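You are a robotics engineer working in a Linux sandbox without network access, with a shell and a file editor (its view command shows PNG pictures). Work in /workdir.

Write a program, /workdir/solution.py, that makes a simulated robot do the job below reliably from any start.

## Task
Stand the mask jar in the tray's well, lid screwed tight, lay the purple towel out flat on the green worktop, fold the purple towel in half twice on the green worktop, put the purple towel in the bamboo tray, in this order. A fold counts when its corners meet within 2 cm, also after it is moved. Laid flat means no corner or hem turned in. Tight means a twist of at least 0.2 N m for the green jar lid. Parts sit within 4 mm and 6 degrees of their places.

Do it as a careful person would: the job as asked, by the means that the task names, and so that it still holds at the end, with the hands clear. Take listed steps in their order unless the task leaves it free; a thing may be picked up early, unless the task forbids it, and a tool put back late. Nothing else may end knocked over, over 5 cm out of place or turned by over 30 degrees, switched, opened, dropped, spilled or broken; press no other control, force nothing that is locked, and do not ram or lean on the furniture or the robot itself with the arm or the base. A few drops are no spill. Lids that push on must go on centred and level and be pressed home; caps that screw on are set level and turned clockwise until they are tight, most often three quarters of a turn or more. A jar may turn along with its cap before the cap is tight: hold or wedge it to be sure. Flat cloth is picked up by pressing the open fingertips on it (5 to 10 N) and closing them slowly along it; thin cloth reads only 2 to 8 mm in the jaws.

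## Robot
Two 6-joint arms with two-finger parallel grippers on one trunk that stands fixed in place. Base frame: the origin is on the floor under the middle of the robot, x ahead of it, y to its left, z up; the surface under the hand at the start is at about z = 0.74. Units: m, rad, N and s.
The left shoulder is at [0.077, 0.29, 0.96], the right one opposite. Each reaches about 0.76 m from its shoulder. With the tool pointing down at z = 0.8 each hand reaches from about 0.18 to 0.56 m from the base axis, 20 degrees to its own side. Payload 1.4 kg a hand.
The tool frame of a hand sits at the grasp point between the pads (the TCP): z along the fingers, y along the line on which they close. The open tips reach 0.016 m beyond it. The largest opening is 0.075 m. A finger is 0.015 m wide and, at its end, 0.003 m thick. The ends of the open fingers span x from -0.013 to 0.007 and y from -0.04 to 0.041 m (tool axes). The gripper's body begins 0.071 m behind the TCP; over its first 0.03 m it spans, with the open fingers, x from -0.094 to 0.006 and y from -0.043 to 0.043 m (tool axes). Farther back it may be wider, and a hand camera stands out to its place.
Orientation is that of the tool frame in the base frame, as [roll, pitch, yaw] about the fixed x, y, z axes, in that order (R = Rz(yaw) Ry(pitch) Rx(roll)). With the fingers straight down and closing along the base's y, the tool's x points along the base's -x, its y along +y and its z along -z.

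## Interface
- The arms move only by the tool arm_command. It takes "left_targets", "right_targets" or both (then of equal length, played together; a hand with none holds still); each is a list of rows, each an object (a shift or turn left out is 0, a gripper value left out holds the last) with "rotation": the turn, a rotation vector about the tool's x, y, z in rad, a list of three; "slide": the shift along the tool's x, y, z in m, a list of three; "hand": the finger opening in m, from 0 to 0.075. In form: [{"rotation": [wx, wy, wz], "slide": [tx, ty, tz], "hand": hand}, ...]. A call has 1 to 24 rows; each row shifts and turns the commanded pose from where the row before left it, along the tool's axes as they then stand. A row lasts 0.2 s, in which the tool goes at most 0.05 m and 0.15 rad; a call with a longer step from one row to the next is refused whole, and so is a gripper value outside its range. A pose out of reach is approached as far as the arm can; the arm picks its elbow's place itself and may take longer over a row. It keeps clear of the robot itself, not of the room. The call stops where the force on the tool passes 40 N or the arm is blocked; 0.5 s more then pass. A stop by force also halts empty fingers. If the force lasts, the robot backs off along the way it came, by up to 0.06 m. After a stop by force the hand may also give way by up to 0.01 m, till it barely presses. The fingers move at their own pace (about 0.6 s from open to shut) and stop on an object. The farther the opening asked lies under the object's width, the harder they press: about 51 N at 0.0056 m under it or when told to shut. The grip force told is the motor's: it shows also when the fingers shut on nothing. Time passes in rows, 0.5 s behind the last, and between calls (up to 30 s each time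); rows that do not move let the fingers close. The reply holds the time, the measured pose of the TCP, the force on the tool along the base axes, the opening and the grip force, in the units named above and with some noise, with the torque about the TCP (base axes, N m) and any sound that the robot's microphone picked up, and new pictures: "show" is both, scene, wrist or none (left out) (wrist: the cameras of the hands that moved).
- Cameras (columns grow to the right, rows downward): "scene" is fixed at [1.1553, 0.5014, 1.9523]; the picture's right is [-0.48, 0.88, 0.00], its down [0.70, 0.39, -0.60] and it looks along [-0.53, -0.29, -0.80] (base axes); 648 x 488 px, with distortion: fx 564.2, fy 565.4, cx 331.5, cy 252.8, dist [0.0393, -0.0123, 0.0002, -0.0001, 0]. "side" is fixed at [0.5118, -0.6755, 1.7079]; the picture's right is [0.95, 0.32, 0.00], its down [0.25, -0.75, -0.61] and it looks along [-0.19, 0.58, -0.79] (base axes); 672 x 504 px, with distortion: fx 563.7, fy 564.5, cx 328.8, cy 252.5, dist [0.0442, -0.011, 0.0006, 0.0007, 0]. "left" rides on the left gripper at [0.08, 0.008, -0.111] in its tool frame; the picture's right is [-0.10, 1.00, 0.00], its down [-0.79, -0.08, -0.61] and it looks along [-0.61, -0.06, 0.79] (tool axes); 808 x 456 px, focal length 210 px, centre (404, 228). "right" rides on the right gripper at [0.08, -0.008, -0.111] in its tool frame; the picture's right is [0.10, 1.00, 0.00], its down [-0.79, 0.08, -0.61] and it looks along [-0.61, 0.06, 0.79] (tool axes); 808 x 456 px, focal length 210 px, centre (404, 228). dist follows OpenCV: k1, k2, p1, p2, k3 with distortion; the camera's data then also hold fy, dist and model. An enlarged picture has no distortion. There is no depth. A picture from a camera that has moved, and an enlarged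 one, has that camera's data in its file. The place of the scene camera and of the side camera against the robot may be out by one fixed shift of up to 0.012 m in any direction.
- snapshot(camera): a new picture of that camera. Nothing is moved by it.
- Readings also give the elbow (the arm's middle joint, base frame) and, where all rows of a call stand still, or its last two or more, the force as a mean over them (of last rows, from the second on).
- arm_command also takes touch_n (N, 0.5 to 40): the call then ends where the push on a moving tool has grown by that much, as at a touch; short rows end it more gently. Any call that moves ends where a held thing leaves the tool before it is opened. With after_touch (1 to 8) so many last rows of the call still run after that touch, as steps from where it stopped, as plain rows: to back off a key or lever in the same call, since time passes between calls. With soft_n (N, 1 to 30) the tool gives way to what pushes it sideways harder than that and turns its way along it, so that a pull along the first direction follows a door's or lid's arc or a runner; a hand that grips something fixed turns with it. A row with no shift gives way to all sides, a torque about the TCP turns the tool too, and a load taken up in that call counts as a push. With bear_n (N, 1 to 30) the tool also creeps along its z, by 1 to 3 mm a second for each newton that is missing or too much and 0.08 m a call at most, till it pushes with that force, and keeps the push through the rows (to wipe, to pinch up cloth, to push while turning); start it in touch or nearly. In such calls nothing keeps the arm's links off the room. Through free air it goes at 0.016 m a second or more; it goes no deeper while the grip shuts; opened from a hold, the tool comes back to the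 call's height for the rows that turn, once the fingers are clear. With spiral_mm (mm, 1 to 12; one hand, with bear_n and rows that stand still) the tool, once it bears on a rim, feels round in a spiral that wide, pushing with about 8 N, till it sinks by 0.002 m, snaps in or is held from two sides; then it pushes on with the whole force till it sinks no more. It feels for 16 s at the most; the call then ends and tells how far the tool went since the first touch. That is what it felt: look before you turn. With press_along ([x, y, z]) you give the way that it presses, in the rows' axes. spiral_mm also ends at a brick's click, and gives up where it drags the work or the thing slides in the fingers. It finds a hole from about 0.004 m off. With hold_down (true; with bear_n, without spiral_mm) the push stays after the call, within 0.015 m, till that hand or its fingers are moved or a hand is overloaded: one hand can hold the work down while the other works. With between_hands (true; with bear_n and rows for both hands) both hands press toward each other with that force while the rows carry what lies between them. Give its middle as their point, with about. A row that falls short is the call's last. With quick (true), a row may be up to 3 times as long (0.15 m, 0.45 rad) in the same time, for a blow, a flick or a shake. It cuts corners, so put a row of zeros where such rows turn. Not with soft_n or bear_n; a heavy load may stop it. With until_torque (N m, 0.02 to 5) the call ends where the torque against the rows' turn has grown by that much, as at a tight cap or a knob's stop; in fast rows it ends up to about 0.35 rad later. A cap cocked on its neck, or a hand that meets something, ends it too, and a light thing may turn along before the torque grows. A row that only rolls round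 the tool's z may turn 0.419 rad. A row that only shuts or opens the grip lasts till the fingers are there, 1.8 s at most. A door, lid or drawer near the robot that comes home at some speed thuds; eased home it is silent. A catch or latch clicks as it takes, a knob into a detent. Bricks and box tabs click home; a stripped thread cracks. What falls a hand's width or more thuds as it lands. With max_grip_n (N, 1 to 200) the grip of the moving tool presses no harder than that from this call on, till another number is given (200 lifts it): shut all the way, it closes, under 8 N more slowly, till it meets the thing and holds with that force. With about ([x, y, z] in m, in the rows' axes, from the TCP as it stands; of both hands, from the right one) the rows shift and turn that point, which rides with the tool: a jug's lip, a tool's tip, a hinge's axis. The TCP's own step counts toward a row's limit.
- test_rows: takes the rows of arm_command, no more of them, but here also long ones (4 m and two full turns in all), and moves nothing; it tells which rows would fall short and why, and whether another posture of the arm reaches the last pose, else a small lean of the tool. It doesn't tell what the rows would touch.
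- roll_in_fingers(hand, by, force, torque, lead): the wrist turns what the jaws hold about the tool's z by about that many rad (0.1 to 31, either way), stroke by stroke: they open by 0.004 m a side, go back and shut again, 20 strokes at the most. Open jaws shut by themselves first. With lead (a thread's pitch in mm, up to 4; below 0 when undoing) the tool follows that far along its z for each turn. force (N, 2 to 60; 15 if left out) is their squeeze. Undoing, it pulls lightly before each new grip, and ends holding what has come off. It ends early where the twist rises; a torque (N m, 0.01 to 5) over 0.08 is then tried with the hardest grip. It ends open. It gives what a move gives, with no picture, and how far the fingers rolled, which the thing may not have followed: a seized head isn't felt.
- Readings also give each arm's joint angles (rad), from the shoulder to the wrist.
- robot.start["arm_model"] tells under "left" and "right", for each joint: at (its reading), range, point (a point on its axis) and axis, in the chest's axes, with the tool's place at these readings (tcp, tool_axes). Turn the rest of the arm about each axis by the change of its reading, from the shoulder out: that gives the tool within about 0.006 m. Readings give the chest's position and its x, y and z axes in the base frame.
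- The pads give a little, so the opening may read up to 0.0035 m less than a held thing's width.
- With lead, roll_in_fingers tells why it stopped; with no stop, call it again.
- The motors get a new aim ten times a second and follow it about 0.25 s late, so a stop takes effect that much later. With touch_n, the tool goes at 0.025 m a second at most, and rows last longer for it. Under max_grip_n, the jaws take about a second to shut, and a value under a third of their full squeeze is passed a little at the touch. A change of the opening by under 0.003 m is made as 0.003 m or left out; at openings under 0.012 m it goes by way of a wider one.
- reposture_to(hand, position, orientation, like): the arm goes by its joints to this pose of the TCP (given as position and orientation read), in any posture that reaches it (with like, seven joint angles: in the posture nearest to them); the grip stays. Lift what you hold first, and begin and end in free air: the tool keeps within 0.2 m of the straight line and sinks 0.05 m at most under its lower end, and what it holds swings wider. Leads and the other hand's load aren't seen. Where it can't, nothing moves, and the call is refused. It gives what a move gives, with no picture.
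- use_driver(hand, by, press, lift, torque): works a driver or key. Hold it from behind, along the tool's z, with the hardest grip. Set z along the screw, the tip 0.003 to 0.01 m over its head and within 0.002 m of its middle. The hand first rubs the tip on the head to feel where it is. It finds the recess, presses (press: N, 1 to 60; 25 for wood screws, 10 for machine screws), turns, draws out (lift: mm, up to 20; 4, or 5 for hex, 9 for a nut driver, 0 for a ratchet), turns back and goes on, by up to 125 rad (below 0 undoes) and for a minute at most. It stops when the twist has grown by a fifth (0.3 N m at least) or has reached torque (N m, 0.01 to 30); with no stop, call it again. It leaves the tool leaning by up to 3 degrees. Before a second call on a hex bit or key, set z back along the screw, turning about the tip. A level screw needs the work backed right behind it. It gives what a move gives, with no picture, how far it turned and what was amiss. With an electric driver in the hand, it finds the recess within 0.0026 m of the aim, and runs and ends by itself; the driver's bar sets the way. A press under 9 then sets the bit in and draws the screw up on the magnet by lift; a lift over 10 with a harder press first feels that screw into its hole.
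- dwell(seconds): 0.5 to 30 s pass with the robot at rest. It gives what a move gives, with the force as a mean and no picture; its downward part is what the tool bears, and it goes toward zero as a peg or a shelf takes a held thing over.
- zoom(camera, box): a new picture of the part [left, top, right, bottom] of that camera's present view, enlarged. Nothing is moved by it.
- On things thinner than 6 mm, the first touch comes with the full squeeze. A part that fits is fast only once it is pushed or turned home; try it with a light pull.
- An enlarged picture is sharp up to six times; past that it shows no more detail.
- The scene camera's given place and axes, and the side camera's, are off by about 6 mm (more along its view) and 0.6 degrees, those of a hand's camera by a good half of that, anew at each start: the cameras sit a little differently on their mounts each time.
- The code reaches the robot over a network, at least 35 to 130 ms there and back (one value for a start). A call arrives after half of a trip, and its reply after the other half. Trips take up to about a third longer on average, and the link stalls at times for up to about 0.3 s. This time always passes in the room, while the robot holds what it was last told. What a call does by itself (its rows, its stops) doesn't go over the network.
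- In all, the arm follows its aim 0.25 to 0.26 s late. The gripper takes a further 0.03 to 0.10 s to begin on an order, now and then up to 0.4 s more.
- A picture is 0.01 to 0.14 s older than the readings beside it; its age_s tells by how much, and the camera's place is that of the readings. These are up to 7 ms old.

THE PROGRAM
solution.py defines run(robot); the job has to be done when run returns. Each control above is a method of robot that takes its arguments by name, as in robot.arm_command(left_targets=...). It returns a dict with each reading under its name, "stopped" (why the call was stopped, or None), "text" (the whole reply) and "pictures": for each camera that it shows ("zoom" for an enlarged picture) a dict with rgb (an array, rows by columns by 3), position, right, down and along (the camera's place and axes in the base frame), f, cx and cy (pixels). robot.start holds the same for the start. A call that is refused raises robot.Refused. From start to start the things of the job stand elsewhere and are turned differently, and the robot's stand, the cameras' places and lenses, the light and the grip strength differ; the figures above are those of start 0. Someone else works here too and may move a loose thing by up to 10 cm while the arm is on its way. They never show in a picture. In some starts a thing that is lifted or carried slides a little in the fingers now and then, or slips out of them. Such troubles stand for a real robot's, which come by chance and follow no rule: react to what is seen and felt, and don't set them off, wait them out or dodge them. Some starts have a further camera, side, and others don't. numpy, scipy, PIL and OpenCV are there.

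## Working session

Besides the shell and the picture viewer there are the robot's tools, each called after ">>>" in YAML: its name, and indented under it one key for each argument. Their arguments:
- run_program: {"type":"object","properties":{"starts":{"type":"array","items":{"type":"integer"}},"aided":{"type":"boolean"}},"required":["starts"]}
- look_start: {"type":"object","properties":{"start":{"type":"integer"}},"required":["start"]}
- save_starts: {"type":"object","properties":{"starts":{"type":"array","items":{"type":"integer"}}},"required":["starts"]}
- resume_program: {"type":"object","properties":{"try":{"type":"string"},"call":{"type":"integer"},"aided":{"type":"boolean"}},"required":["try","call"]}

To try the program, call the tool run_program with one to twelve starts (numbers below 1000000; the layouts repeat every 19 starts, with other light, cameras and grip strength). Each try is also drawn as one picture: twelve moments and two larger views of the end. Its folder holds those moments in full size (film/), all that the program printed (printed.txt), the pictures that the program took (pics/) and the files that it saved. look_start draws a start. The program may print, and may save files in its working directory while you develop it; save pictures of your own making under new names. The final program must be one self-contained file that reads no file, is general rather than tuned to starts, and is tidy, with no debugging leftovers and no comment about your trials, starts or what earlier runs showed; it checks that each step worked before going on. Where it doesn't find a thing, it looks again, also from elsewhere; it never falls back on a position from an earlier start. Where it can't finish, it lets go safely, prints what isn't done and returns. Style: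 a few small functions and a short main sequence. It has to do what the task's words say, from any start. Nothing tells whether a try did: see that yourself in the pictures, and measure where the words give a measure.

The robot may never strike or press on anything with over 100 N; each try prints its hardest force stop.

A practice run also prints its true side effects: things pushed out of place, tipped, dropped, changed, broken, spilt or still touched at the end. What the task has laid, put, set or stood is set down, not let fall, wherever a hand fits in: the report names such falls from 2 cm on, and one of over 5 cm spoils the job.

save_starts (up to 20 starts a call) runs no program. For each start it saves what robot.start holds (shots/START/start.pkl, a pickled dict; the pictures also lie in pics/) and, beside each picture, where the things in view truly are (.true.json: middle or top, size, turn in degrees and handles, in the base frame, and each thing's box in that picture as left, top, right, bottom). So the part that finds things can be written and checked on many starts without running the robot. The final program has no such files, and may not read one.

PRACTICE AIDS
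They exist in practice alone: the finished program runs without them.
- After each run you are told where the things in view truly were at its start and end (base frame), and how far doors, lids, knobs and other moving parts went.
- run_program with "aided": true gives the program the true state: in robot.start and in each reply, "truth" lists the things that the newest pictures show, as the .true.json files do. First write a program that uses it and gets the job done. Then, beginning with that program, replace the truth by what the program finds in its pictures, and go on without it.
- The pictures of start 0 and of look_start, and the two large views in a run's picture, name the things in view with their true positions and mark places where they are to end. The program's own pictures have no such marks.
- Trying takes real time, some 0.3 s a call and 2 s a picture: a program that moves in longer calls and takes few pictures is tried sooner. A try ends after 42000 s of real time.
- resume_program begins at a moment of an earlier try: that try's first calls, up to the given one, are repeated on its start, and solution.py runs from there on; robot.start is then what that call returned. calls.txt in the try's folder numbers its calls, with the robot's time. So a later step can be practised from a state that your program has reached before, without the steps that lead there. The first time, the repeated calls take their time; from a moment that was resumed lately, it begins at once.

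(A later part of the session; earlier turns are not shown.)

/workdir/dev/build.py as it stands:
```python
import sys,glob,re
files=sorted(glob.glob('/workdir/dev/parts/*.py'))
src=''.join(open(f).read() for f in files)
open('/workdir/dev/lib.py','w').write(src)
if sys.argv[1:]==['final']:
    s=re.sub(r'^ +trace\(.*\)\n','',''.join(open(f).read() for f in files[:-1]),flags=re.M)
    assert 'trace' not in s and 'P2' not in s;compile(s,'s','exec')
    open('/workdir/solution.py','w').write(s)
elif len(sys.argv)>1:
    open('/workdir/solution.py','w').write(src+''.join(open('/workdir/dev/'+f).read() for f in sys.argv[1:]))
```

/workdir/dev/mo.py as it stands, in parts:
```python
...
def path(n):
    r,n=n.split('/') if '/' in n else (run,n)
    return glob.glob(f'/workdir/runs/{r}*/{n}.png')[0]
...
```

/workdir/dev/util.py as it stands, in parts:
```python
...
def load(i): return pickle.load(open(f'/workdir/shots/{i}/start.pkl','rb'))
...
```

```bash
cd /workdir/dev; cat parts/f_fold.py | sed -n '1,/^def persist/p'
```

```text
# ---------------------------------------------------------------- folding the towel

ADVANCE = {"left": ([0.144, 0.149], [0.0085, 0.026]),       # how far the crease lies from the far edge,
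           "right": ([0.1345, 0.149], [0.0, 0.025])}        # and how far the hand has to go on for that


def find_corner(body, arm, point, way, height, reach=0.075):
    """Just where the corner is that points along a way and is expected within reach of a point."""
    view = look(body, arm, [at(point + 0.08 * corner, height) for corner in CORNERS])
    tip = Shape(body, [view], height, Grid(point - reach, point + reach, 0.0006)).tip(way)
    trace("corner", view, tip, height)
    if abs(tip - point).max() > 0.8 * reach:
        raise Failed("the towel isn't where it was seen")
    return tip


def ease(body, goals):
    """Brings the fingertips to their points, heights and axes, making up for how far the soft arms have stayed off."""
    poses = {arm: fingertips(*goal) for arm, goal in goals.items()}
    poses = {arm: [(place + arm.aimed[0] - arm.pose[0], axes)] for arm, (place, axes) in poses.items()}
    if body.move(poses, step=0.015, rest=2) or not all(map(holds_cloth, goals)):
        raise Failed("the towel was lost on the way")


def tips_place(arm):
    place, axes = arm.pose
    return (place + TIP * axes[:, 2])[:2]


def take_near_edge(body, shape):
    """Pinches both near corners, each with one finger on the worktop beside it.
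    Gives how far to the left of the edge's middle each hand holds it."""
    angle, _, tips, _ = shape.survey()
    left, near = toward(angle + np.pi / 2), dict(zip(body.arms, tips[[3, 0]]))
    axes = {arm: facing(angle - arm.sign * np.pi / 2, 0, arm.sign * 0.06) for arm in body.arms}
    inset = {arm: 0.006 * toward(angle) - arm.sign * 0.022 * left for arm in body.arms}
    body.travel({arm: fingertips(near[arm] + inset[arm], 0.06, axes[arm]) for arm in body.arms}, 0.1, hand=0.055, rest=2)
    near = {arm: find_corner(body, arm, near[arm], angle + arm.sign * 2.36, 0.006) for arm in body.arms}
    press_on(body, {arm: (near[arm] + inset[arm], axes[arm]) for arm in body.arms}, 0.055, 8)
    held = {arm: (tips_place(arm) - sum(near.values()) / 2) @ left for arm in body.arms}
    shut_on(body, body.arms)
    return held


def first_fold(body, shape):
    """Draws the towel nearer, and carries its near edge over till the crease has rolled to the middle.
    The upper half is set a little to the left, since the second fold will draw it to the right."""
    held, x, y = take_near_edge(body, shape), max(0.46, body.worktop.near + 0.2), shape.points[:, 1].mean()
    lead(body, {arm: [(point, height, facing(-arm.sign * np.pi / 2)) for point, height in (
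        (tips_place(arm), 0.025), ([x - 0.2, y + held[arm]], 0.095))] for arm in body.arms}, rest=2)
    far, behind = {arm: np.array([x, y + arm.sign * LENGTH / 2]) for arm in body.arms}, dict.fromkeys(body.arms, 0.052)
    for step in range(3):
        far = {arm: find_corner(body, arm, far[arm], arm.sign * 0.785, 0.005) for arm in body.arms}
        trace("far", tw(body))
        left = unit(far[body.left] - far[body.right])
        ahead, goals = left[::-1] * [1, -1], {}
        for arm in body.arms:
            if step:
                crease = find_corner(body, arm, far[arm] - WIDTH / 2 * ahead, arm.sign * 2.6, 0.006)
                trace("crease", (far[arm] - crease) @ ahead, behind[arm])
                behind[arm] -= np.interp((far[arm] - crease) @ ahead, *ADVANCE[arm.side])
            place = sum(far.values()) / 2 + (held[arm] + 0.0085 - arm.sign * 0.001) * left - behind[arm] * ahead
            goals[arm] = place, facing(heading(-arm.sign * left))
        if not step:
            lead(body, {arm: [(place - by * ahead, height, axes) for by, height in ((0.08, 0.089), (0.035, 0.068), (0.01, 0.05))]
                        for arm, (place, axes) in goals.items()}, step=0.02, rest=2)
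        ease(body, {arm: (place, 0.045, axes) for arm, (place, axes) in goals.items()})
    trace("creases", far, ahead)
    ease(body, {arm: (place + 0.009 * ahead, 0.029, axes) for arm, (place, axes) in goals.items()})
    trace("landed", *(tips_place(arm) - goals[arm][0] for arm in body.arms), tw(body))
    body.grip(body.arms, OPEN)
    trace("pairs", "open")
    body.move({arm: [shifted(arm.aimed, [*(0.04 * ahead), height]) for height in (0, 0.06)] for arm in body.arms}, step=0.015)
    trace("pairs", "FOLD1")


def from_above(body, corner, height):
    """The right hand's camera looks down on a corner of the towel, as steeply as the reach allows; gives its view and the shape in it."""
    poses = [in_front((at(corner + [past, 0], 0.14), facing())) for past in (0.08, 0.055, 0.03)]
    body.travel({body.right: next(filter(body.right.reaches, poses), poses[-1])}, rest=2)
    view = look(body, body.right, [at(corner + 0.05 * one, height) for one in CORNERS])
    return view, Shape(body, [view], height, Grid(corner - 0.05, corner + 0.05, 0.0006))


def strip_is_true(body, shape):
    """Whether the towel is folded in half, with its right corners meeting; the left ones are measured after the second fold.
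    A strip on which one step after another has gone wrong is given up."""
    if body.mishaps > 3 or abs(shape.size() - STRIP).max() > 0.02:
        return False
    angle = shape.rectangle((WIDTH / 2, LENGTH))[1]
    shape = from_above(body, shape.tip(angle - 0.785), 0.01)[1]
    trace("strip", shape.tip(angle - 0.3) - shape.tip(angle - 1.2))
    return norm(shape.tip(angle - 0.3) - shape.tip(angle - 1.2)) - 0.002 < MEET


def look_level(body, point, yaw, distance=0.21, height=0.04):
    """The left hand's camera looks toward a point from just over the worktop."""
    axes = facing(yaw, 0.87)
    body.travel({body.left: (at(point - distance * toward(yaw), 0.041) - axes @ CAMERA, axes)}, 0.07, hand=OPEN, rest=2)
    return look(body, body.left, [at(point + 0.035 * corner, level) for corner in CORNERS for level in (0, height)])


def foremost(view, y, low, high):
    """How far forward the cloth reaches between two heights, taking it to lie in the upright plane at y."""
    rays = view.rays(np.moveaxis(np.indices(view.rgb.shape[:2])[::-1], 0, -1))
    x, _, height = np.moveaxis(view.place + rays * (y - view.place[1]) / rays[..., 1:2] - TOP * UP, -1, 0)
    cloth = ndimage.binary_opening(is_towel(view) & view.clear, iterations=2)
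    return max(x[largest(cloth & (low < height) & (height < high))], default=np.nan)


def shortfall(body, corner):
    """How far the end in the right hand has to go forward to come down on a corner; nothing if they don't show together."""
    view = look_level(body, corner, -1.45, 0.25, 0.11)
    short = foremost(view, corner[1], -0.02, 0.016) - foremost(view, tips_place(body.right)[1], 0.058, 0.15) - 0.004
    trace("beyond", -0.004 - short, view)
    return short if abs(short) < 0.04 else 0.0


def take_end(body, shape):
    """The right hand pinches the strip's right end, with one finger on the worktop beside it."""
    arm, angle = body.right, shape.rectangle((WIDTH / 2, LENGTH))[1]
    corner, inset = shape.tip(angle - 1.1), 0.005 * toward(angle + np.pi / 2) - 0.055 * toward(angle)
    axes = facing(angle, 0.15, 0.1)
    body.travel({arm: fingertips(corner + inset, 0.07, axes)}, 0.1, hand=OPEN, rest=2)
    pinch(body, {arm: (find_corner(body, arm, corner, angle - 1.25, 0.007) + inset, axes)}, OPEN, 11, layers=2)


def turn_over(body, goal):
    axes = facing(0, 0.15)
    lead(body, {body.right: [(goal - [0, by], height, axes) for by, height in ((0.05, 0.094), (0.012, 0.055))]}, step=0.02, rest=2)


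def land(body, goal):
    """Lowers the turned end, and opens the upper finger: the end uncurls and leans on the lower one."""
    arm, axes = body.right, facing(0, 0.15, -0.7)
    lead(body, {arm: [(goal - [0, 0.008], 0.036, axes)]}, step=0.02, rest=2)
    for height in 0.031, 0.026:
        ease(body, {arm: (goal, height, axes)})
    trace("landed", tips_place(arm) - goal, goal)
    body.go(arm, shifted(arm.aimed, -0.018 * axes[:, 1]), step=0.006, hand=(0.012, 0.05), rest=2)
    trace("stack", "open")


def second_fold(body, shape):
    """The right hand draws the strip toward itself and turns its end over. Pinched up, that end is curled;
    so it is let uncurl and taken again, and then laid on the other end while the left hand's camera watches."""
    take_end(body, shape)
    arm, axes = body.right, facing(0, 0.15)
    x, rim = tips_place(arm)[0], body.tray.middle[1] + 0.095
    lead(body, {arm: [(tips_place(arm), 0.025, axes), ([x, rim], 0.115, axes), ([x, rim - 0.05], 0.175, axes),
                      ([x, rim + 0.1], 0.14, axes)]}, rest=2)
    corner = find_corner(body, arm, np.array([x + 0.045, rim + 0.255]), 0.785, 0.013)
    goal = corner - [0.06, 0.05]
    turn_over(body, goal)
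    land(body, goal)
    body.go(arm, shifted(arm.aimed, 0.018 * arm.aimed[1][:, 1]), step=0.006, hand=(0.05, 0.014), rest=0)
    shut_on(body, [arm])
    ease(body, {arm: (goal, 0.055, axes)})
    corner = find_corner(body, arm, corner, 1.1, 0.013, 0.035)
    for step in range(2):
        length = (corner - find_corner(body, arm, corner - [0, LENGTH / 2], -1.2, 0.015))[1]
        trace("crease2", length, goal - corner, tw(body))
        goal = goal + [0.6 * shortfall(body, corner) if step else 0, np.clip(1.7 * (length - 0.2185), 0, 0.03)]
        ease(body, {arm: (goal, 0.055, axes)})
    trace("creases2", corner)
    body.go(body.left, shifted(body.left.aimed, [0, 0.1, 0.06]), rest=0)
    land(body, goal + [0, 0.012])
    body.go(arm, shifted(arm.aimed, [0, 0.04, 0.005]), shifted(arm.aimed, [0, 0.05, 0.06]), step=0.015)
    trace("stack", "FOLD2")
    return corner


def stacked_corners(body, point):
    """Where the folded towel's four corners lie, and how unsure each is. Three level views give the cloth's
    foremost point at each height; at the end of a layer, that point stays the same over a few millimetres."""
    rest(body, [body.right])
    views = [look_level(body, point, yaw) for yaw in (-1.2, -0.8, -0.4)]
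    masks = [largest(ndimage.median_filter(view.tint[..., 1] < -0.27, 5)) for view in views]
    grid, tips = Grid(point - 0.04, point + 0.04, 0.0005), np.full((41, 2), np.nan)
    for level in range(40):
        solid = grid.points[np.min([grid.warp(view, mask, level / 1000) for view, mask in zip(views, masks)], axis=0) > 0.5]
        if len(solid):
            tips[level] = solid[solid.sum(1) > solid.sum(1).max() - 0.0014].mean(0)
    flaws = np.convolve(np.fmin(norm(np.diff(tips, axis=0)), 0.003), [1, 1])
    levels = min(([a, b, c, d] for a in range(1, 6) for b in range(a + 4, 13) for c in range(b + 4, 30) for d in range(c + 5, 40)),
                 key=lambda four: flaws[four].sum())
    trace("four", views, point, tips[levels], levels)
    return tips[levels], flaws[levels]


def corners_meet(body, point):
    """Whether the four corners meet at a point, with something to spare for the move; a little less each time the towel is folded anew.
    If the lowest that shows lies beyond the point, the upper layers hang over the lower ones and hide them."""
    corners, flaws = stacked_corners(body, point)
    apart, spare = norm(corners[:, None] - corners).max(), 0.92 ** body.foldings
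    trace("meet", apart, np.ptp(corners[:, 1]), flaws[1:].sum(), spare, corners[0] - point)
    seen = corners[0, 1] < point[1] + 0.009 / spare and flaws[1:].sum() < 0.0045 / spare
    return seen and apart < MEET - 0.004 * spare and np.ptp(corners[:, 1]) < MEET - 0.007 * spare


def unfold(body, corner):
    """Takes the two uppermost corners of the folded towel, one after the other, and lays it out by them."""
    rest(body)
    point, axes = corner - 0.026, facing(-np.pi / 4)
    pinch_top(body, body.right, point, axes, 0.032, layers=5)
    lead(body, {body.right: [(point - 0.03, 0.08, axes), (point - [0.09, 0.17], 0.08, facing())]})
    trace("shot")
    pinch_top(body, body.left, point + 0.004, axes, 0.038, layers=5)
    lay_out(body, 0.21, 1, 0.9)


# ---------------------------------------------------------------- putting the towel in the tray

DRAWING = [(0.16, 0.06), (0.12, 0.073), (0.06, 0.077), (0.02, 0.07),
           (-0.032, 0.035)]         # the hand's way into the tray: how far left of its middle, and how high


def shove(body, start, goal, yaws, layers=4):
    """Presses on the folded towel and slides it from one point and yaw to another."""
    arm = body.right
    press_on(body, {arm: (start, facing(yaws[0]))}, OPEN, 5, layers)
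    body.go(arm, *(pressing(arm, point, facing(yaw), 5, layers) for point, yaw in zip(np.linspace(start, goal, 5), np.linspace(*yaws, 5))),
            step=0.02)
    body.go(arm, raised(arm.aimed, 0.08))
    trace("stack", "SHOVED")


def draw_into_tray(body, middle):
    """Takes the folded towel by its closed side and draws it over the rim."""
    arm, tray, angle = body.right, body.tray, body.closed + np.pi / 2
    point = middle + (PACKET[0] / 2 - 0.021) * toward(body.closed) - 0.03 * toward(angle)
    pinch(body, {arm: (point, facing(angle, 0, 0.15))}, OPEN, 12, layers=2)
    goal = tray.hollow - 0.018 * tray.along
    way = [(goal + by * tray.left, height, facing(tray.angle - 0.12)) for by, height in DRAWING]
    lead(body, {arm: [(point, 0.025, facing(angle)), *way]}, step=0.02, rest=2)
    trace("drawn", arm)
    body.grip([arm], OPEN)
    body.go(arm, *(shifted(arm.aimed, [*(-0.03 * tray.left), height]) for height in (0.012, 0.08)), step=0.015)
    trace("stack", "END")


def square_against_wall(body, shape):
    """Crossing the rim draws the lower layers out; the wall beside the open side pushes them back."""
    tray = body.tray
    point, gap = shape.points.mean(0) - 0.02 * tray.left, HOLLOW[1] / 2 - ((shape.outline - tray.hollow) @ tray.left).max()
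    body.squarings += 1
    shove(body, point, point + (gap + 0.03) * tray.left, [tray.angle + np.pi / 2] * 2, layers=6)


def setback(view, shape, tip, way, band):
    """How far along a way from a tip the last edge of a layer crosses a band. Each edge shows as a line along which its shadow ends."""
    light = np.log(shape.grid.warp(view, view.rgb.sum(2), 0.028) + 1)
    rise = np.dstack([ndimage.gaussian_filter(light, 1.5, order) for order in ((1, 0), (0, 1))]) @ way
    rise *= ndimage.binary_erosion(shape.mask, iterations=5)
    line, steps = np.linspace(*band, 30), np.arange(0, 0.035, 0.0005)
    lines = np.array([tip + line + np.outer(norm(line), slant * way) for slant in np.arange(-0.5, 0.5, 0.02)])
    rises = np.array([shape.grid.read(rise, lines + step * way).mean(1).max() for step in steps])
    trace("rises", rises)
    return steps[(rises > 0.045) & (rises == ndimage.maximum_filter1d(rises, 15))].max(initial=0)


def corners_still_meet(body, shape):
    """Whether the corners that show from above meet, with the folded towel in the tray."""
    tray = body.tray
    view, shape = from_above(body, shape.tip(tray.angle + 2.36), 0.022)
    nearest, leftmost = shape.tip(tray.angle + 2.79), shape.tip(tray.angle + 1.82)
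    ahead = setback(view, shape, nearest, tray.along, np.outer([0.008, 0.04], -tray.left)) + 0.0025
    aside = setback(view, shape, nearest, -tray.left, np.outer([0.0035, 0.0075], tray.along))
    trace("stair", view, nearest - leftmost, ahead, aside)
    return np.hypot(max(ahead, (leftmost - nearest) @ tray.along), aside + (leftmost - nearest) @ tray.left) < MEET


def stow_step(body, shape):
    """Takes the next step in putting the folded towel in the tray; gives whether it lies there."""
    tray, (corners, angle) = body.tray, shape.rectangle(PACKET)
    middle, beside = corners.mean(0), tray.hollow + 0.24 * tray.left
    body.closed += wrap(2 * (angle - body.closed)) / 2
    swing = wrap(tray.angle - np.pi / 2 - body.closed)
    over = (abs((shape.outline - tray.hollow) @ np.c_[tray.along, tray.left]) - HOLLOW / 2).max()
    trace("stow", over, shape.size(), swing)
    if over < 0.007 and body.squarings < (1 if shape.size()[0] < 0.141 else 2):
        square_against_wall(body, shape)
    elif over < 0.007:
        if corners_still_meet(body, shape):
            return True
        print("The corners have come apart: the towel is folded anew.")
        body.folds = 0
    elif norm(middle - tray.hollow) < 0.06:
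        shove(body, middle, tray.hollow, (0, swing), layers=6)
    elif tray.outside(shape.outline).min() < -0.01:
        body.folds = 0
    elif norm(middle - beside) < 0.03 and abs(swing) < 0.2:
        draw_into_tray(body, middle)
    else:
        shove(body, middle, beside, (np.pi / 4 - swing / 2, np.pi / 4 + swing / 2))
        body.closed += swing
    return False


# ---------------------------------------------------------------- the job

def towel_step(body):
    """Looks how the towel lies and takes the next step; gives whether it lies in the tray, folded twice."""
    shape = see_towel(body, (0.004, 0.008, 0.015)[body.folds])
    if body.folds and not (strip_is_true(body, shape) if body.folds == 1 else abs(shape.size() - PACKET).max() < 0.04):
        print("The fold is not true: the towel is spread out again.")
        trace("REDO", shape.size())
        body.folds = 0
    if body.folds == 2:
        return stow_step(body, shape)
    if body.folds == 1:
        corner = second_fold(body, shape)
        body.folds, body.closed, body.squarings = 2 if corners_meet(body, corner) else 0, np.pi, 0
        if not body.folds:
            print("The corners don't meet closely enough: the towel is folded anew.")
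            unfold(body, corner)
    elif lies_flat(body, shape):
        trace("FLAT")
        first_fold(body, shape)
        body.folds, body.tried, body.foldings = 1, [], body.foldings + 1
    else:
        spread_step(body, shape)
    return False


def persist(body, step, tidy, times):
```

```bash
cd /workdir; cat > dev/probe3.py <<'E'
def run(robot):
    T = {t["name"]: t for t in robot.snapshot(camera="left")["truth"] + robot.snapshot(camera="scene")["truth"]}
    j, l = T["mask jar"], T["green jar lid"]
    print("SEAT rel", (j["yaw"] - l["yaw"]) % 360, "dz", round(l["centre"][2] - j["centre"][2], 3))
E
cp dev/probe3.py solution.py
```

```text
(no output)
```

>>> resume_program:
  try: "147_start447"
  call: 31
  aided: true

```text
start 447: the program ran to its end; ended at 60 s after 2 calls; force stops 0; side effects: fa lid is still touched; picture: runs/148_start447/film.png
truly, at the start (base frame, m): mask jar middle [0.444, 0.243, 0.764], turned 123.0 degrees; green jar lid middle [0.353, 0.292, 0.747], turned 148.0 degrees; purple towel middle [0.441, 0.039, 0.766], its own corners [[0.352, 0.016, 0.743], [0.477, -0.083, 0.743], [0.558, 0.067, 0.755], [0.346, 0.032, 0.777]], 25% lying open; green worktop top [0.535, -0.012, 0.74], turned -90.0 degrees; tray top [0.401, -0.348, 0.745], turned -90.0 degrees; compact lid middle [0.405, 0.57, 0.814], turned to -0.0 degrees (shut 0.0, open 115.0); blush compact middle [0.405, 0.57, 0.805], turned -90.0 degrees; tester wipe middle [0.504, 0.517, 0.804], its own corners [[0.473, 0.55, 0.803], [0.475, 0.49, 0.803], [0.535, 0.484, 0.803], [0.533, 0.544, 0.803]], 100% lying open; stray mascara middle [0.495, 0.63, 0.86], turned 0.0 degrees; tester brush middle [0.438, 0.687, 0.808], turned 86.0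 degrees; tester brush middle [0.438, 0.727, 0.808], turned 86.0 degrees; bamboo tray middle [0.437, -0.348, 0.753], turned -90.0 degrees; glass cloth middle [0.638, 0.588, 0.803], its own corners [[0.559, 0.66, 0.804], [0.567, 0.512, 0.803], [0.714, 0.517, 0.803], [0.706, 0.665, 0.803]], 100% lying open
truly, at the end (base frame, m): mask jar middle [0.447, 0.242, 0.764], turned 124.0 degrees; green jar lid middle [0.447, 0.242, 0.789], turned -123.0 degrees; purple towel middle [0.441, 0.039, 0.766], its own corners [[0.352, 0.016, 0.743], [0.477, -0.083, 0.743], [0.558, 0.067, 0.755], [0.346, 0.032, 0.777]], 25% lying open; green worktop top [0.535, -0.012, 0.74], turned -90.0 degrees; tray top [0.401, -0.348, 0.745], turned -90.0 degrees; tester wipe middle [0.504, 0.517, 0.804], its own corners [[0.473, 0.55, 0.803], [0.475, 0.49, 0.803], [0.535, 0.484, 0.803], [0.533, 0.544, 0.803]], 100% lying open; bamboo tray middle [0.437, -0.348, 0.753], turned -90.0 degrees; pink scent flask middle [0.375, -0.633, 0.774], turned -85.0 degrees; blush compact middle [0.405, 0.57, 0.805], turned -90.0 degrees; compact lid middle [0.405, 0.57, 0.814], turned to -0.0 degrees (shut 0.0, open 115.0); purple scent flask middle [0.391, -0.703, 0.774], turned -87.0 degrees; glass cloth middle [0.638, 0.588, 0.803], its own corners [[0.559, 0.66, 0.804], [0.567, 0.512, 0.803], [0.714, 0.517, 0.803], [0.706, 0.665, 0.803]], 100% lying open; stray mascara middle [0.495, 0.63, 0.86], turned 0.0 degrees; atomiser pump middle [0.525, -0.653, 0.782], turned -90.0 degrees; atomiser pump middle [0.525, -0.703, 0.782], turned -90.0 degrees; teal scent flask middle [0.383, -0.772, 0.774], turned -97.0 degrees
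truly, parts that move: compact lid turns from 0 (shut) to 115 (open) degrees: -0 at the start, -0 to -0 on the way, -0 at the end
SEAT rel 247.0 dz 0.025
```

>>> resume_program:
  try: "147_start438"
  call: 50
  aided: true

```text
start 438: the program ran to its end; ended at 91 s after 2 calls; force stops 0; side effects: fa lid is still touched; picture: runs/149_start438/film.png
truly, at the start (base frame, m): mask jar middle [0.62, 0.358, 0.764], turned 161.0 degrees; green jar lid middle [0.433, 0.34, 0.747], turned 95.0 degrees; purple towel middle [0.547, 0.082, 0.763], its own corners [[0.455, 0.028, 0.743], [0.62, -0.02, 0.743], [0.675, 0.13, 0.743], [0.455, 0.035, 0.776]], 27% lying open; green worktop top [0.585, 0.038, 0.74], turned -90.0 degrees; tray top [0.451, -0.298, 0.745], turned -90.0 degrees; compact lid middle [0.455, 0.62, 0.814], turned to -0.0 degrees (shut 0.0, open 115.0); blush compact middle [0.455, 0.62, 0.805], turned -90.0 degrees; bamboo tray middle [0.487, -0.298, 0.753], turned -90.0 degrees; tester wipe middle [0.554, 0.567, 0.804], its own corners [[0.523, 0.6, 0.803], [0.525, 0.54, 0.803], [0.585, 0.534, 0.803], [0.583, 0.594, 0.803]], 100% lying open; stray mascara middle [0.545, 0.68, 0.86], turned 0.0 degrees; tester brush middle [0.488, 0.737, 0.808], turned 86.0 degrees; tester brush middle [0.488, 0.777, 0.808], turned 86.0 degrees
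truly, at the end (base frame, m): mask jar middle [0.461, 0.253, 0.764], turned 149.0 degrees; green jar lid middle [0.461, 0.253, 0.789], turned 177.0 degrees; purple towel middle [0.547, 0.082, 0.763], its own corners [[0.455, 0.028, 0.743], [0.62, -0.02, 0.743], [0.675, 0.13, 0.743], [0.455, 0.035, 0.776]], 27% lying open; green worktop top [0.585, 0.038, 0.74], turned -90.0 degrees; tray top [0.451, -0.298, 0.745], turned -90.0 degrees; pink scent flask middle [0.425, -0.583, 0.774], turned -85.0 degrees; tester wipe middle [0.554, 0.567, 0.804], its own corners [[0.523, 0.6, 0.803], [0.525, 0.54, 0.803], [0.585, 0.534, 0.803], [0.583, 0.594, 0.803]], 100% lying open; bamboo tray middle [0.487, -0.298, 0.753], turned -90.0 degrees; purple scent flask middle [0.441, -0.653, 0.774], turned -87.0 degrees; blush compact middle [0.455, 0.62, 0.805], turned -90.0 degrees; compact lid middle [0.455, 0.62, 0.814], turned to -0.0 degrees (shut 0.0, open 115.0); atomiser pump middle [0.575, -0.603, 0.782], turned -90.0 degrees; teal scent flask middle [0.433, -0.722, 0.774], turned -97.0 degrees; atomiser pump middle [0.575, -0.653, 0.782], turned -90.0 degrees; stray mascara middle [0.545, 0.68, 0.86], turned 0.0 degrees; pump holder middle [0.575, -0.653, 0.769], turned -90.0 degrees
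truly, parts that move: compact lid turns from 0 (shut) to 115 (open) degrees: -0 at the start, -0 to -0 on the way, -0 at the end
SEAT rel 332.0 dz 0.025
```

>>> resume_program:
  try: "147_start440"
  call: 50
  aided: true

```text
start 440: the program ran to its end; ended at 85 s after 2 calls; force stops 0; side effects: fa lid is still touched; picture: runs/150_start440/film.png
truly, at the start (base frame, m): mask jar middle [0.559, 0.282, 0.764], turned 117.0 degrees; green jar lid middle [0.297, 0.427, 0.747], turned 39.0 degrees; purple towel middle [0.525, 0.118, 0.764], its own corners [[0.438, 0.046, 0.743], [0.606, 0.015, 0.743], [0.593, 0.191, 0.762], [0.436, 0.079, 0.773]], 26% lying open; green worktop top [0.535, 0.038, 0.74], turned -90.0 degrees; tray top [0.401, -0.298, 0.745], turned -90.0 degrees; compact lid middle [0.405, 0.62, 0.814], turned to -0.0 degrees (shut 0.0, open 115.0); blush compact middle [0.405, 0.62, 0.805], turned -90.0 degrees; tester wipe middle [0.504, 0.567, 0.804], its own corners [[0.473, 0.6, 0.803], [0.475, 0.54, 0.803], [0.535, 0.534, 0.803], [0.533, 0.594, 0.803]], 100% lying open; stray mascara middle [0.495, 0.68, 0.86], turned 0.0 degrees; tester brush middle [0.438, 0.737, 0.808], turned 86.0 degrees; bamboo tray middle [0.437, -0.298, 0.753], turned -90.0 degrees; tester brush middle [0.438, 0.777, 0.808], turned 86.0 degrees
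truly, at the end (base frame, m): mask jar middle [0.44, 0.289, 0.764], turned 117.0 degrees; green jar lid middle [0.44, 0.289, 0.789], turned 131.0 degrees; purple towel middle [0.525, 0.118, 0.764], its own corners [[0.438, 0.046, 0.743], [0.606, 0.015, 0.743], [0.593, 0.191, 0.762], [0.436, 0.079, 0.773]], 26% lying open; green worktop top [0.535, 0.038, 0.74], turned -90.0 degrees; tray top [0.401, -0.298, 0.745], turned -90.0 degrees; tester wipe middle [0.504, 0.567, 0.804], its own corners [[0.473, 0.6, 0.803], [0.475, 0.54, 0.803], [0.535, 0.534, 0.803], [0.533, 0.594, 0.803]], 100% lying open; pink scent flask middle [0.375, -0.583, 0.774], turned -85.0 degrees; bamboo tray middle [0.437, -0.298, 0.753], turned -90.0 degrees; blush compact middle [0.405, 0.62, 0.805], turned -90.0 degrees; compact lid middle [0.405, 0.62, 0.814], turned to -0.0 degrees (shut 0.0, open 115.0); purple scent flask middle [0.391, -0.653, 0.774], turned -87.0 degrees; atomiser pump middle [0.525, -0.603, 0.782], turned -90.0 degrees; teal scent flask middle [0.383, -0.722, 0.774], turned -97.0 degrees; atomiser pump middle [0.525, -0.653, 0.782], turned -90.0 degrees; stray mascara middle [0.495, 0.68, 0.86], turned 0.0 degrees; glass cloth middle [0.638, 0.638, 0.803], its own corners [[0.559, 0.71, 0.804], [0.567, 0.562, 0.803], [0.714, 0.567, 0.803], [0.706, 0.715, 0.803]], 100% lying open
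truly, parts that move: compact lid turns from 0 (shut) to 115 (open) degrees: -0 at the start, -0 to -0 on the way, -0 at the end
SEAT rel 346.0 dz 0.025
```

```bash
cd /workdir/dev; python3 build.py final; cmp ../solution.py ../runs/147_start436/solution.py && echo same; cat parts/e_towel.py
```

```text
same


# ---------------------------------------------------------------- seeing and pinching the towel

LENGTH, WIDTH = 0.435, 0.275
STRIP, PACKET = np.array([0.143, 0.445]), np.array([0.145, 0.228])     # what the towel covers when folded once and twice
HOLLOW = np.array([0.261, 0.18])                                       # the inside of the tray's big compartment
MEET = 0.02                     # how near the corners of a fold have to come
LAYER = 0.003                   # how much higher the pressed fingertips stay for each layer of cloth
LAYING = [(0, 1.06), (0.02, 0.95), (0.25, 0.84), (0.5, 0.65), (0.75, 0.38),
          (1, 0.07)]            # the hands' way in laying the towel out, as shares of their travel and of the hanging length


class Shape:
    """The part of the worktop that the towel covers, as some views show it."""

    def __init__(self, body, views, height=0.004, grid=Grid(cell=0.0015)):
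        towel = sum(grid.warp(view, is_towel(view) & view.clear, height) for view in views)
        bare = sum(grid.warp(view, is_worktop(view) | is_tray(view), height) for view in views)
        mask = (towel > 0.5) & (towel > 2.5 * bare - 0.5) & (body.worktop.room(grid.points) > 0.006)
        self.grid, self.mask = grid, ndimage.binary_fill_holes(largest(ndimage.binary_opening(mask)))
        self.doubt = 4 * towel * bare / np.maximum(towel + bare, 1) ** 2
        self.points = grid.points[self.mask]
        self.outline = grid.points[self.mask & ~ndimage.binary_erosion(self.mask)]
        self.share = len(self.points) * grid.cell ** 2 / (LENGTH * WIDTH)
        if len(self.points) < 100:
            raise Missing("the towel was not found")

    def tip(self, way):
        """The point that lies farthest along a way."""
        reach = self.points @ toward(way)
        return self.points[(reach > reach.max() - 0.001) & (norm(self.points - self.points[reach.argmax()]) < 0.02)].mean(0)

    def bulk(self, tip, radius=0.05):
        """How wide the band round a tip is on which the views disagree: the thicker the cloth lies, the wider."""
        return self.doubt[norm(self.grid.points - tip) < radius].sum() * self.grid.cell ** 2 / (2 * radius)

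    def size(self):
        return np.sort(norm(np.diff(box_round(self.outline)[:3], axis=0)))

    def wedge(self, tip, radius=0.05):
        """The way from a tip into the cloth, and half the angle that the cloth fills there."""
        points = self.points[norm(self.points - tip) < radius]
        return heading(points.mean(0) - tip), len(points) * (self.grid.cell / radius) ** 2

    def inside(self, point, margin):
        """The nearest point that lies well within the cloth."""
        depth = ndimage.distance_transform_edt(self.mask) * self.grid.cell
        points = self.grid.points[depth >= min(margin, depth.max())]
        return points[norm(points - point).argmin()]

    def rectangle(self, size):
        """The corners and the turn of the rectangle of this size whose sides best follow the outline."""
        fits = []
        for angle in np.radians(np.arange(-90, 90, 2)):
            axes = turn([0, 0, angle])[:2, :2]
            local = self.outline @ axes
            for corner in CORNERS:
                middle = corner * (np.percentile(corner * local, 95, axis=0) - np.divide(size, 2))
                beyond = (abs(local - middle) - np.divide(size, 2)).max(1)
                score = np.exp(-(beyond / 0.012) ** 2).mean() - 2 * (beyond > 0.02).mean()
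                fits.append((score, (middle + CORNERS * size / 2) @ axes.T, angle))
        return max(fits, key=lambda fit: fit[0])[1:]

    def corner(self, way, near=0.035, far=0.1):
        """Where the two edges that run toward the tip along a way would meet."""
        tip = self.tip(way)
        offsets = self.outline - tip
        ring, side = (norm(offsets) > near) & (norm(offsets) < far), offsets @ toward(way + np.pi / 2) > 0
        normals, levels = [], []
        for points in self.outline[ring & side], self.outline[ring & ~side]:
            if len(points) < 10:
                return tip + 0.03 * toward(way)
            normals.append(np.linalg.svd(points - points.mean(0), full_matrices=False)[2][1])
            levels.append(normals[-1] @ points.mean(0))
        return np.linalg.lstsq(normals, levels, rcond=0.2)[0] if abs(np.dot(*normals)) < 0.5 else tip + 0.03 * toward(way)

    def survey(self):
        """For the towel spread out: its turn, its four tips, and how much is missing at each."""
        ideal, angle = self.rectangle((WIDTH, LENGTH))
        ways = angle + np.arctan2(*CORNERS.T[::-1])
        tips = np.array([self.tip(way) for way in ways])
        blunt = np.array([(self.corner(way) - tip) @ toward(way) for way, tip in zip(ways, tips)])
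        return angle, ideal, tips, np.maximum(blunt, norm(ideal - tips) - 0.025)


def see_towel(body, height=0.004):
    look_round(body)
    shape = Shape(body, body.views, height)
    trace("shape", shape, body.views)
    return shape


def holds_cloth(arm):
    return 0.0015 < arm.gap < 0.028


def postures(body, arm, points, yaw, slack=0.0, pitch=0.0):
    """The axes with which the hand can work at points of the worktop; first those nearest to a yaw and a pitch,
    and last those that bring the backs of the fingers near the tray's rim."""
    points, swings = np.reshape(points, (-1, 2)), np.arange(-slack, slack + 0.01, 0.15)
    near_rim = {swing: abs(body.tray.outside(points + 0.025 * toward(yaw + swing))).min() < 0.016 for swing in swings}
    tries = [(near_rim[swing], abs(lean - pitch) + 0.8 * abs(swing), lean, yaw + swing)
             for lean in np.arange(-0.6, 0.81, 0.1) for swing in swings]
    for *_, pitch, yaw in sorted(tries):
        axes = facing(yaw, pitch)
        if body.fits(arm, *((at(point + by * toward(outward(arm, point)), height), axes)
                            for point in points for by, height in ((0.01, 0.05), (0, 0.018)))):
            yield axes


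def reaching(body, arm, points, yaw, slack=0.0, pitch=0.0):
    return choose(postures(body, arm, points, yaw, slack, pitch), "reach the towel")


def fingertips(point, height, axes):
    """The tool's pose at which the middle between the fingertips lies at this height over a point."""
    return at(point, height) - TIP * axes[:, 2], axes


def pressing(arm, point, axes, force, layers=1):
    """The pose that presses the fingertips on the cloth; it lies deeper after a pinch that has missed."""
    return fingertips(point, 0.002 + LAYER * (layers - min(arm.misses, 3)) - arm.give(point, force), axes)


def press_on(body, spots, opening, force, layers=1):
    """Presses the open fingertips on the cloth at each hand's point and axes."""
    height = 0.002 + LAYER * layers
    body.travel({arm: fingertips(point, height + 0.025, axes) for arm, (point, axes) in spots.items()}, 0.1, hand=opening, rest=0)
    if body.move({arm: [fingertips(point, height + 0.012, axes), pressing(arm, point, axes, force, layers)]
                  for arm, (point, axes) in spots.items()}, step=0.015):
        raise Failed("a hand was stopped over the towel")


def shut_on(body, arms):
    body.grip(arms, 0, 30)
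    trace("pinch", *arms)
    for arm in arms:
        arm.misses = 0 if holds_cloth(arm) else arm.misses + 1
    if any(arm.misses for arm in arms):
        raise Failed("the fingers missed the towel")


def pinch(body, spots, opening, force, layers=1):
    press_on(body, spots, opening, force, layers)
    shut_on(body, spots)


def pinch_top(body, arm, point, axes, opening=0.045, layers=1):
    """Pinches the uppermost layer alone: a bite that takes more, or nothing, is tried again smaller or larger."""
    for _ in range(2):
        with suppress(Failed):
            pinch(body, {arm: (point, axes)}, opening, 8, layers)
            if arm.gap < 0.0058:
                return
        opening *= 0.68 if holds_cloth(arm) else 1.25
        body.grip([arm], 0.04)
    pinch(body, {arm: (point, axes)}, opening, 8, layers)


def lead(body, paths, **options):
    """Moves hands that hold the towel through their points, heights and axes."""
    stopped = body.move({arm: [fingertips(*one) for one in path] for arm, path in paths.items()}, **{"step": 0.025, **options})
    if stopped or not ("hand" in options or all(map(holds_cloth, paths))):
        raise Failed("the towel was lost on the way")


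def lay_down(body):
    """After a mishap: lays down what the hands still hold of the towel, and opens them."""
    for arm in body.arms:
        if arm.lost:
            body.renew_aim(arm)
    holding = [arm for arm in body.arms if holds_cloth(arm) and arm.pose[0][2] > TOP + 0.04]
    if holding:
        middle = work_place(body)
        body.move({arm: [raised(arm.aimed, 0.05), fingertips(middle + [0.03, arm.sign * 0.13], 0.12, facing()),
                         fingertips(middle + [0.08, arm.sign * 0.16], 0.015, facing())] for arm in holding}, step=0.025)
    body.grip(body.arms, OPEN)
    rest(body)


# ---------------------------------------------------------------- spreading the towel

def work_place(body):
    """Where the middle of the spread towel is to lie."""
    return np.array([max(0.275, body.worktop.near + 0.03) + WIDTH / 2, max(0.0, body.tray.middle[1] + 0.39)])


class Edge:
    """Two tips that are taken for the ends of one of the towel's edges. The hand from across the worktop goes first."""

    def __init__(self, body, shape, tips):
        self.middle, self.length = np.mean(tips, axis=0), norm(tips[0] - tips[1])
        arms = body.arms if self.middle[1] < work_place(body)[1] else body.arms[::-1]
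        shoulders = np.array([arm.points[0, :2] for arm in arms])
        tips = min(tips, tips[::-1], key=lambda order: norm(order - shoulders).max())
        self.tips = dict(zip(arms, tips))
        self.angle = wrap(heading(self.tips[body.left] - self.tips[body.right]) - np.pi / 2)
        self.side = np.sign((self.middle - shape.points.mean(0)) @ toward(self.angle))      # 1: far edge, -1: near edge
        self.kind = self.side if self.length > 0.31 else 0
        self.beyond = norm(tips - shoulders).max() - 0.595      # the arms' reach
        self.room = np.percentile(shape.points[:, 0], 3) - body.worktop.near        # to slide the towel nearer
        self.slant = 0.9 * np.sign(self.angle - 0.2)        # how the hands are turned if they lay the towel out by a short edge


def likely_edge(body, shape):
    """The straight edge with the cleanest corners; one that has just failed to open the towel gives way to others."""
    tips = []
    for tip in sorted(map(shape.tip, np.radians(np.arange(0, 360, 15))), key=lambda tip: shape.wedge(tip)[1]):
        if all(norm(tip - other) > 0.04 for other, _ in tips):
            tips.append((tip, 5 * abs(shape.wedge(tip, 0.025)[1] - 1.05) + 1.4 * np.log(shape.bulk(tip) + 0.002)))
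    costs = {}
    for ends, flaws in (zip(*pair) for pair in combinations(tips, 2)):
        edge = Edge(body, shape, ends)
        excess = edge.length - (LENGTH if edge.kind else WIDTH) - 0.005
        crooked = norm(np.linspace(*ends, 20)[:, None] - shape.outline).min(1).mean()
        repeats = sum(kind == edge.kind and abs(share - shape.share) < 0.06 for share, kind in body.tried[-4:])
        gain = abs(edge.kind) * (12 * max(0, shape.share - 0.6) - 0.3 * edge.side)
        awkward = 5 * max(0, abs(edge.angle) - 1.1) + (edge.beyond > 0) * (2 if edge.beyond + 0.01 < edge.room else 50)
        costs[edge] = sum(flaws) + max(-14 * excess, 290 * excess) + 55 * crooked + 2.5 * repeats + awkward - gain
    return choose(sorted(costs, key=costs.get), "take the towel")


def grip_spot(body, shape, arm, tip, side, slant):
    """Where, and with which axes, a hand pinches a tip as an end of the far (1) or near (-1) edge."""
    inward, half = shape.wedge(tip)
    swing = arm.sign * side * min(half, 0.9)
    point = tip + 0.037 * toward(inward + 0.44 * swing)
    trace("grip", point, wrap(inward + swing + arm.sign * np.pi / 2 - slant))
    return point, reaching(body, arm, point, wrap(inward + swing + arm.sign * np.pi / 2 - slant), slack=1.8)


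def slide(body, shape, point, shift):
    """Presses on the towel near a point and slides it by a shift."""
    point, layers = shape.inside(point, 0.035), 1 / max(shape.share, 0.3)
    arm = body.left if (point + shift / 2)[1] > 0 else body.right
    axes = reaching(body, arm, [point, point + shift], outward(arm, point), slack=0.6)
    press_on(body, {arm: (point, axes)}, 0.05, 6, layers)
    body.go(arm, *(pressing(arm, one, axes, 6, layers) for one in np.linspace(point, point + shift, 5)), step=0.02)
    trace("slid", point, shift, arm)


def take_edge(body, shape, edge):
    """Pinches both ends of an edge; where the hands lack room, the first one draws its end aside. Gives how far apart they are."""
    (first, tip), (second, other) = edge.tips.items()
    slant = edge.slant * (0.22 < edge.length < 0.31)
    point, axes = grip_spot(body, shape, first, tip, edge.side, slant)
    pinch_top(body, first, point, axes)
    if first.sign * (point - other)[1] < 0.22:
        aside = first.sign * toward(np.clip(edge.angle, -0.5, 0.5) + np.pi / 2)
        point = other + aside * (edge.length - 0.025 if edge.length > 0.22 else 0.34)
        point[0] = np.clip(point[0], max(0.3, body.worktop.near + 0.07), 0.53)
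        lead(body, {first: [(first.aimed[0][:2], 0.04, axes), (point, 0.04, facing())]})
        body.travel({second: (at(other + [0, second.sign * 0.05], 0.18), facing())}, rest=2)
        way, shape = shape.wedge(other)[0] + np.pi, Shape(body, [look(body, second)], grid=Grid(other - 0.17, other + 0.17, 0.0015))
        other = shape.tip(way)
        trace("shape", shape, [look(body, second)])
    other, axes = grip_spot(body, shape, second, other, edge.side, slant)
    pinch_top(body, second, other, axes)
    return norm(point - other)


def stretch(body, y, apart):
    """Lifts the towel, and moves the hands apart till the edge between them is taut; gives how far apart they are then."""
    apart = np.clip(apart - 0.04, 0.17, 0.38)
    lead(body, {arm: [(arm.aimed[0][:2], 0.06, arm.aimed[1]), ([0.42, y + arm.sign * apart / 2], 0.2, facing())] for arm in body.arms})
    for apart in np.arange(apart, 0.42, 0.02):
        lead(body, {arm: [([0.4, y + arm.sign * apart / 2], 0.29, facing())] for arm in body.arms}, rest=2)
        lag = sum(arm.sign * (arm.aimed[0] - arm.pose[0])[1] for arm in body.arms)
        if lag > 0.018:
            break
    trace("stretch", apart, lag, body.left.gap, body.right.gap)
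    return apart - lag + 0.008


def lay_along(body, start, end, hang, across, stroke):
    """Lets the towel hang over one place and lays it toward another. across leads from these to the left hand.
    As they open, the fingers stroke the corners flat, outward and by stroke."""
    for steps in LAYING[:1], LAYING[1:]:
        lead(body, {arm: [(start + by * (end - start) + arm.sign * across, share * hang, facing()) for by, share in steps]
                    for arm in body.arms}, step=0.04, rest=3)
    body.move({arm: [pressing(arm, end + arm.sign * across, facing(), 3)] for arm in body.arms}, step=0.01)
    body.move({arm: [pressing(arm, end + arm.sign * 1.15 * across + stroke, facing(), 3)] for arm in body.arms},
              step=0.005, hand=(0.004, 0.06))


def lay_out(body, apart, side, slant):
    """Lifts the towel by the edge that the hands hold and lays it down, drawing it on a little so that nothing stays tucked under."""
    x, y = work_place(body)
    half = stretch(body, y, apart) / 2
    if half < 0.135:
        start, end = np.c_[[0.35, 0.4], (y - 0.25, min(0.29, y + 0.22)) if side * slant > 0 else (0.32, y - 0.15)]
        lay_along(body, start, end, 0.39, half * toward(slant + np.pi / 2), 0.025 * unit(end - start))
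    else:
        start, end = np.c_[(x - 0.155, x + 0.17) if side > 0 else (0.65, x - 0.125), [y, y]]
        lay_along(body, start, end, 0.26, np.array([0, half]), 0)


def fetch(body, shape):
    """Lifts the towel off the tray and lays it on the worktop."""
    arm, place = body.right, work_place(body)
    point = shape.inside(place - [0.1, 0], 0.03)
    pinch(body, {arm: (point, reaching(body, arm, point, 0, slack=1.2))}, 0.045, 8, layers=4)
    lead(body, {arm: [(point, 0.1, facing()), (point + [0.03, 0], 0.36, facing()), (place - [0.05, 0], 0.3, facing()),
                      (place + [-0.03, 0.1], 0.04, facing(0.8, 0.4))]})
    body.grip([arm], OPEN)


def lies_flat(body, shape):
    """Whether the towel lies where it is to be folded, with no corner or hem turned in."""
    if shape.share < 0.995 - 0.005 * min(3, sum(share > 0.97 for share, _ in body.tried)):
        return False
    angle, ideal, _, missing = shape.survey()
    trace("survey", angle, missing, ideal.mean(0) - work_place(body))
    off = ideal.mean(0) - work_place(body)
    return missing.max() < 0.011 and abs(angle) < 0.2 and norm(off - [0.025, 0]) < 0.055 and off[1] > -0.025


def spread_step(body, shape):
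    """Takes the step that brings the towel nearer to lying flat. A heap is first taken by its two far tips."""
    if (body.tray.outside(shape.points) < 0).mean() > 0.15:
        return fetch(body, shape)
    edge = Edge(body, shape, [shape.tip(np.pi / 4), shape.tip(-np.pi / 4)])
    if shape.share > 0.45 or body.tried or body.foldings or edge.beyond + 0.01 > edge.room:
        edge = likely_edge(body, shape)
    trace("edge", edge.length, edge.angle, edge.side, edge.beyond)
    if edge.beyond > 0:
        point = edge.middle + 0.05 * unit(shape.points.mean(0) - edge.middle)
        return slide(body, shape, point, min(edge.beyond + 0.05, edge.room, 0.2) * unit([0.25, 0] - edge.middle))
    body.tried.append((shape.share, edge.kind))
    return lay_out(body, take_edge(body, shape, edge), edge.side, edge.slant)
```

View /workdir/runs/147_start436/film.png

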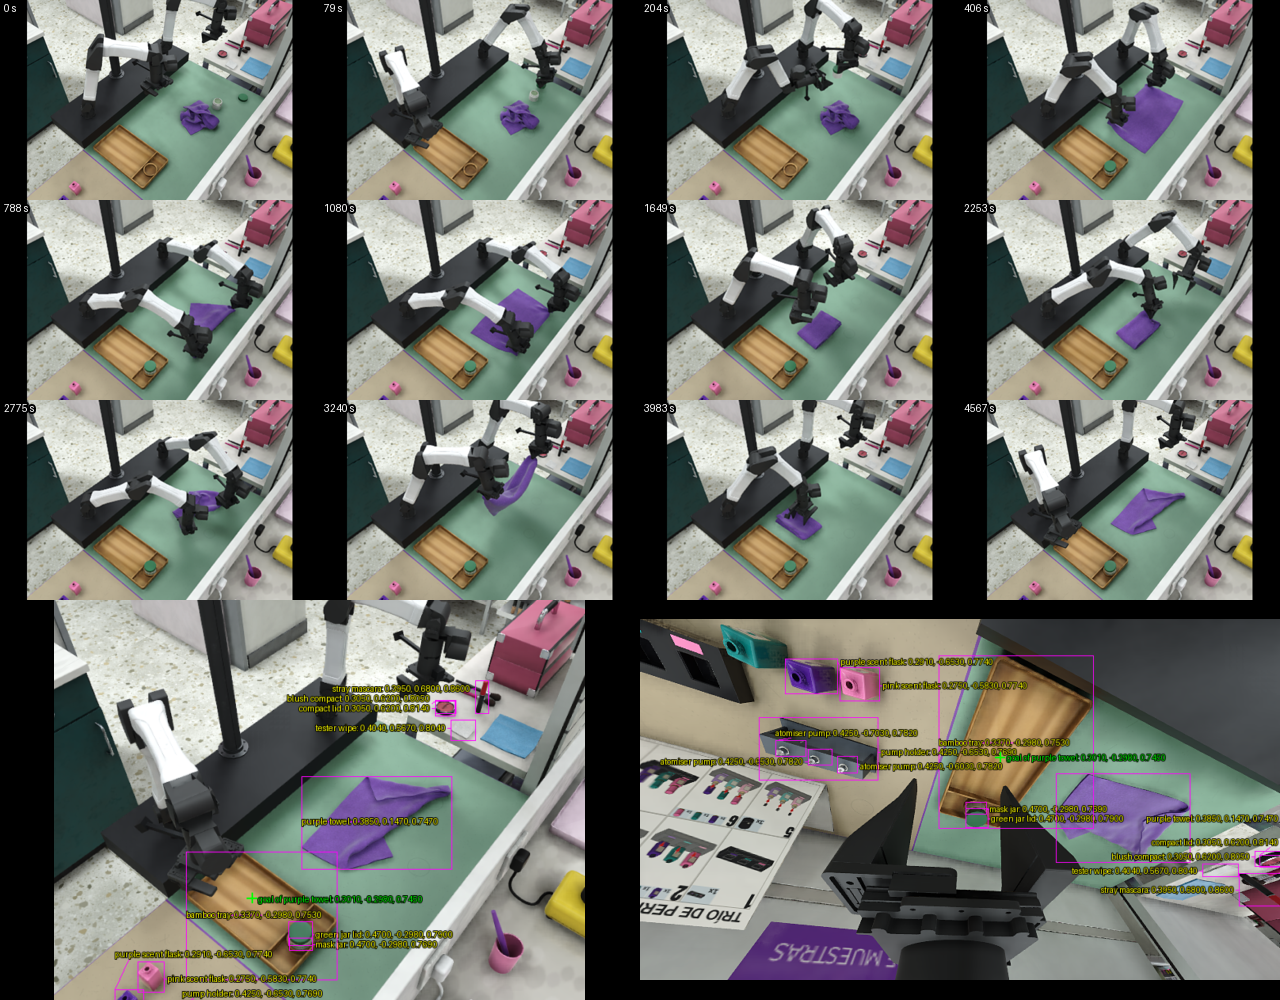

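```bash
cd /workdir/runs; cat 147_start443/pics/026_zoom.json 2>/dev/null | head -c 600; ls 147_start443/pics | sed -n 60,70p | tr '\n' ' '; cat > ../dev/v44.py <<'E'
import glob,json,sys,numpy as np,cv2,os
def triples(d):
    fs=sorted(glob.glob(d+'/pics/*zoom*.json'),key=lambda f:int(os.path.basename(f).split('_')[0]))
    L=[]
    for f in fs:
        j=json.load(open(f))
        if j['position'][2]<0.81 and abs(j['along'][2])<.4: L.append((f,np.arctan2(j['along'][1],j['along'][0]),int(os.path.basename(f).split('_')[0])))
    return [[x[0][:-4]+'png' for x in L[i:i+3]] for i in range(len(L)-2) if L[i+2][2]-L[i][2]<=8 and L[i][1]<L[i+1][1]<L[i+2][1]]
if __name__=='__main__':
    tiles=[]
    for s in sys.argv[2:]:
        T=triples(f'/workdir/runs/{sys.argv[1]}_start{s}')
        for k,t in enumerate(T):
            im=np.hstack([cv2.resize(cv2.imread(p)[::-1,::-1][60:400,150:660],(240,160),interpolation=cv2.INTER_AREA) for p in (t[0],t[2])])
            cv2.putText(im,f'{s}.{k} '+os.path.basename(t[0])[:4],(3,14),0,.5,(0,255,255),1);tiles.append(im)
    while len(tiles)%3: tiles.append(tiles[0]*0)
    cv2.imwrite('/workdir/pics/m.png',np.vstack([np.hstack(tiles[i:i+3]) for i in range(0,len(tiles),3)]))
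E
python3 ../dev/v44.py 147 436 439 446 442 441 440 438 437 443
```

```text
023_zoom.png 033_left.json 033_left.png 034_zoom.json 034_zoom.png 051_left.json 051_left.png 052_zoom.json 052_zoom.png 065_left.json 065_left.png 
```

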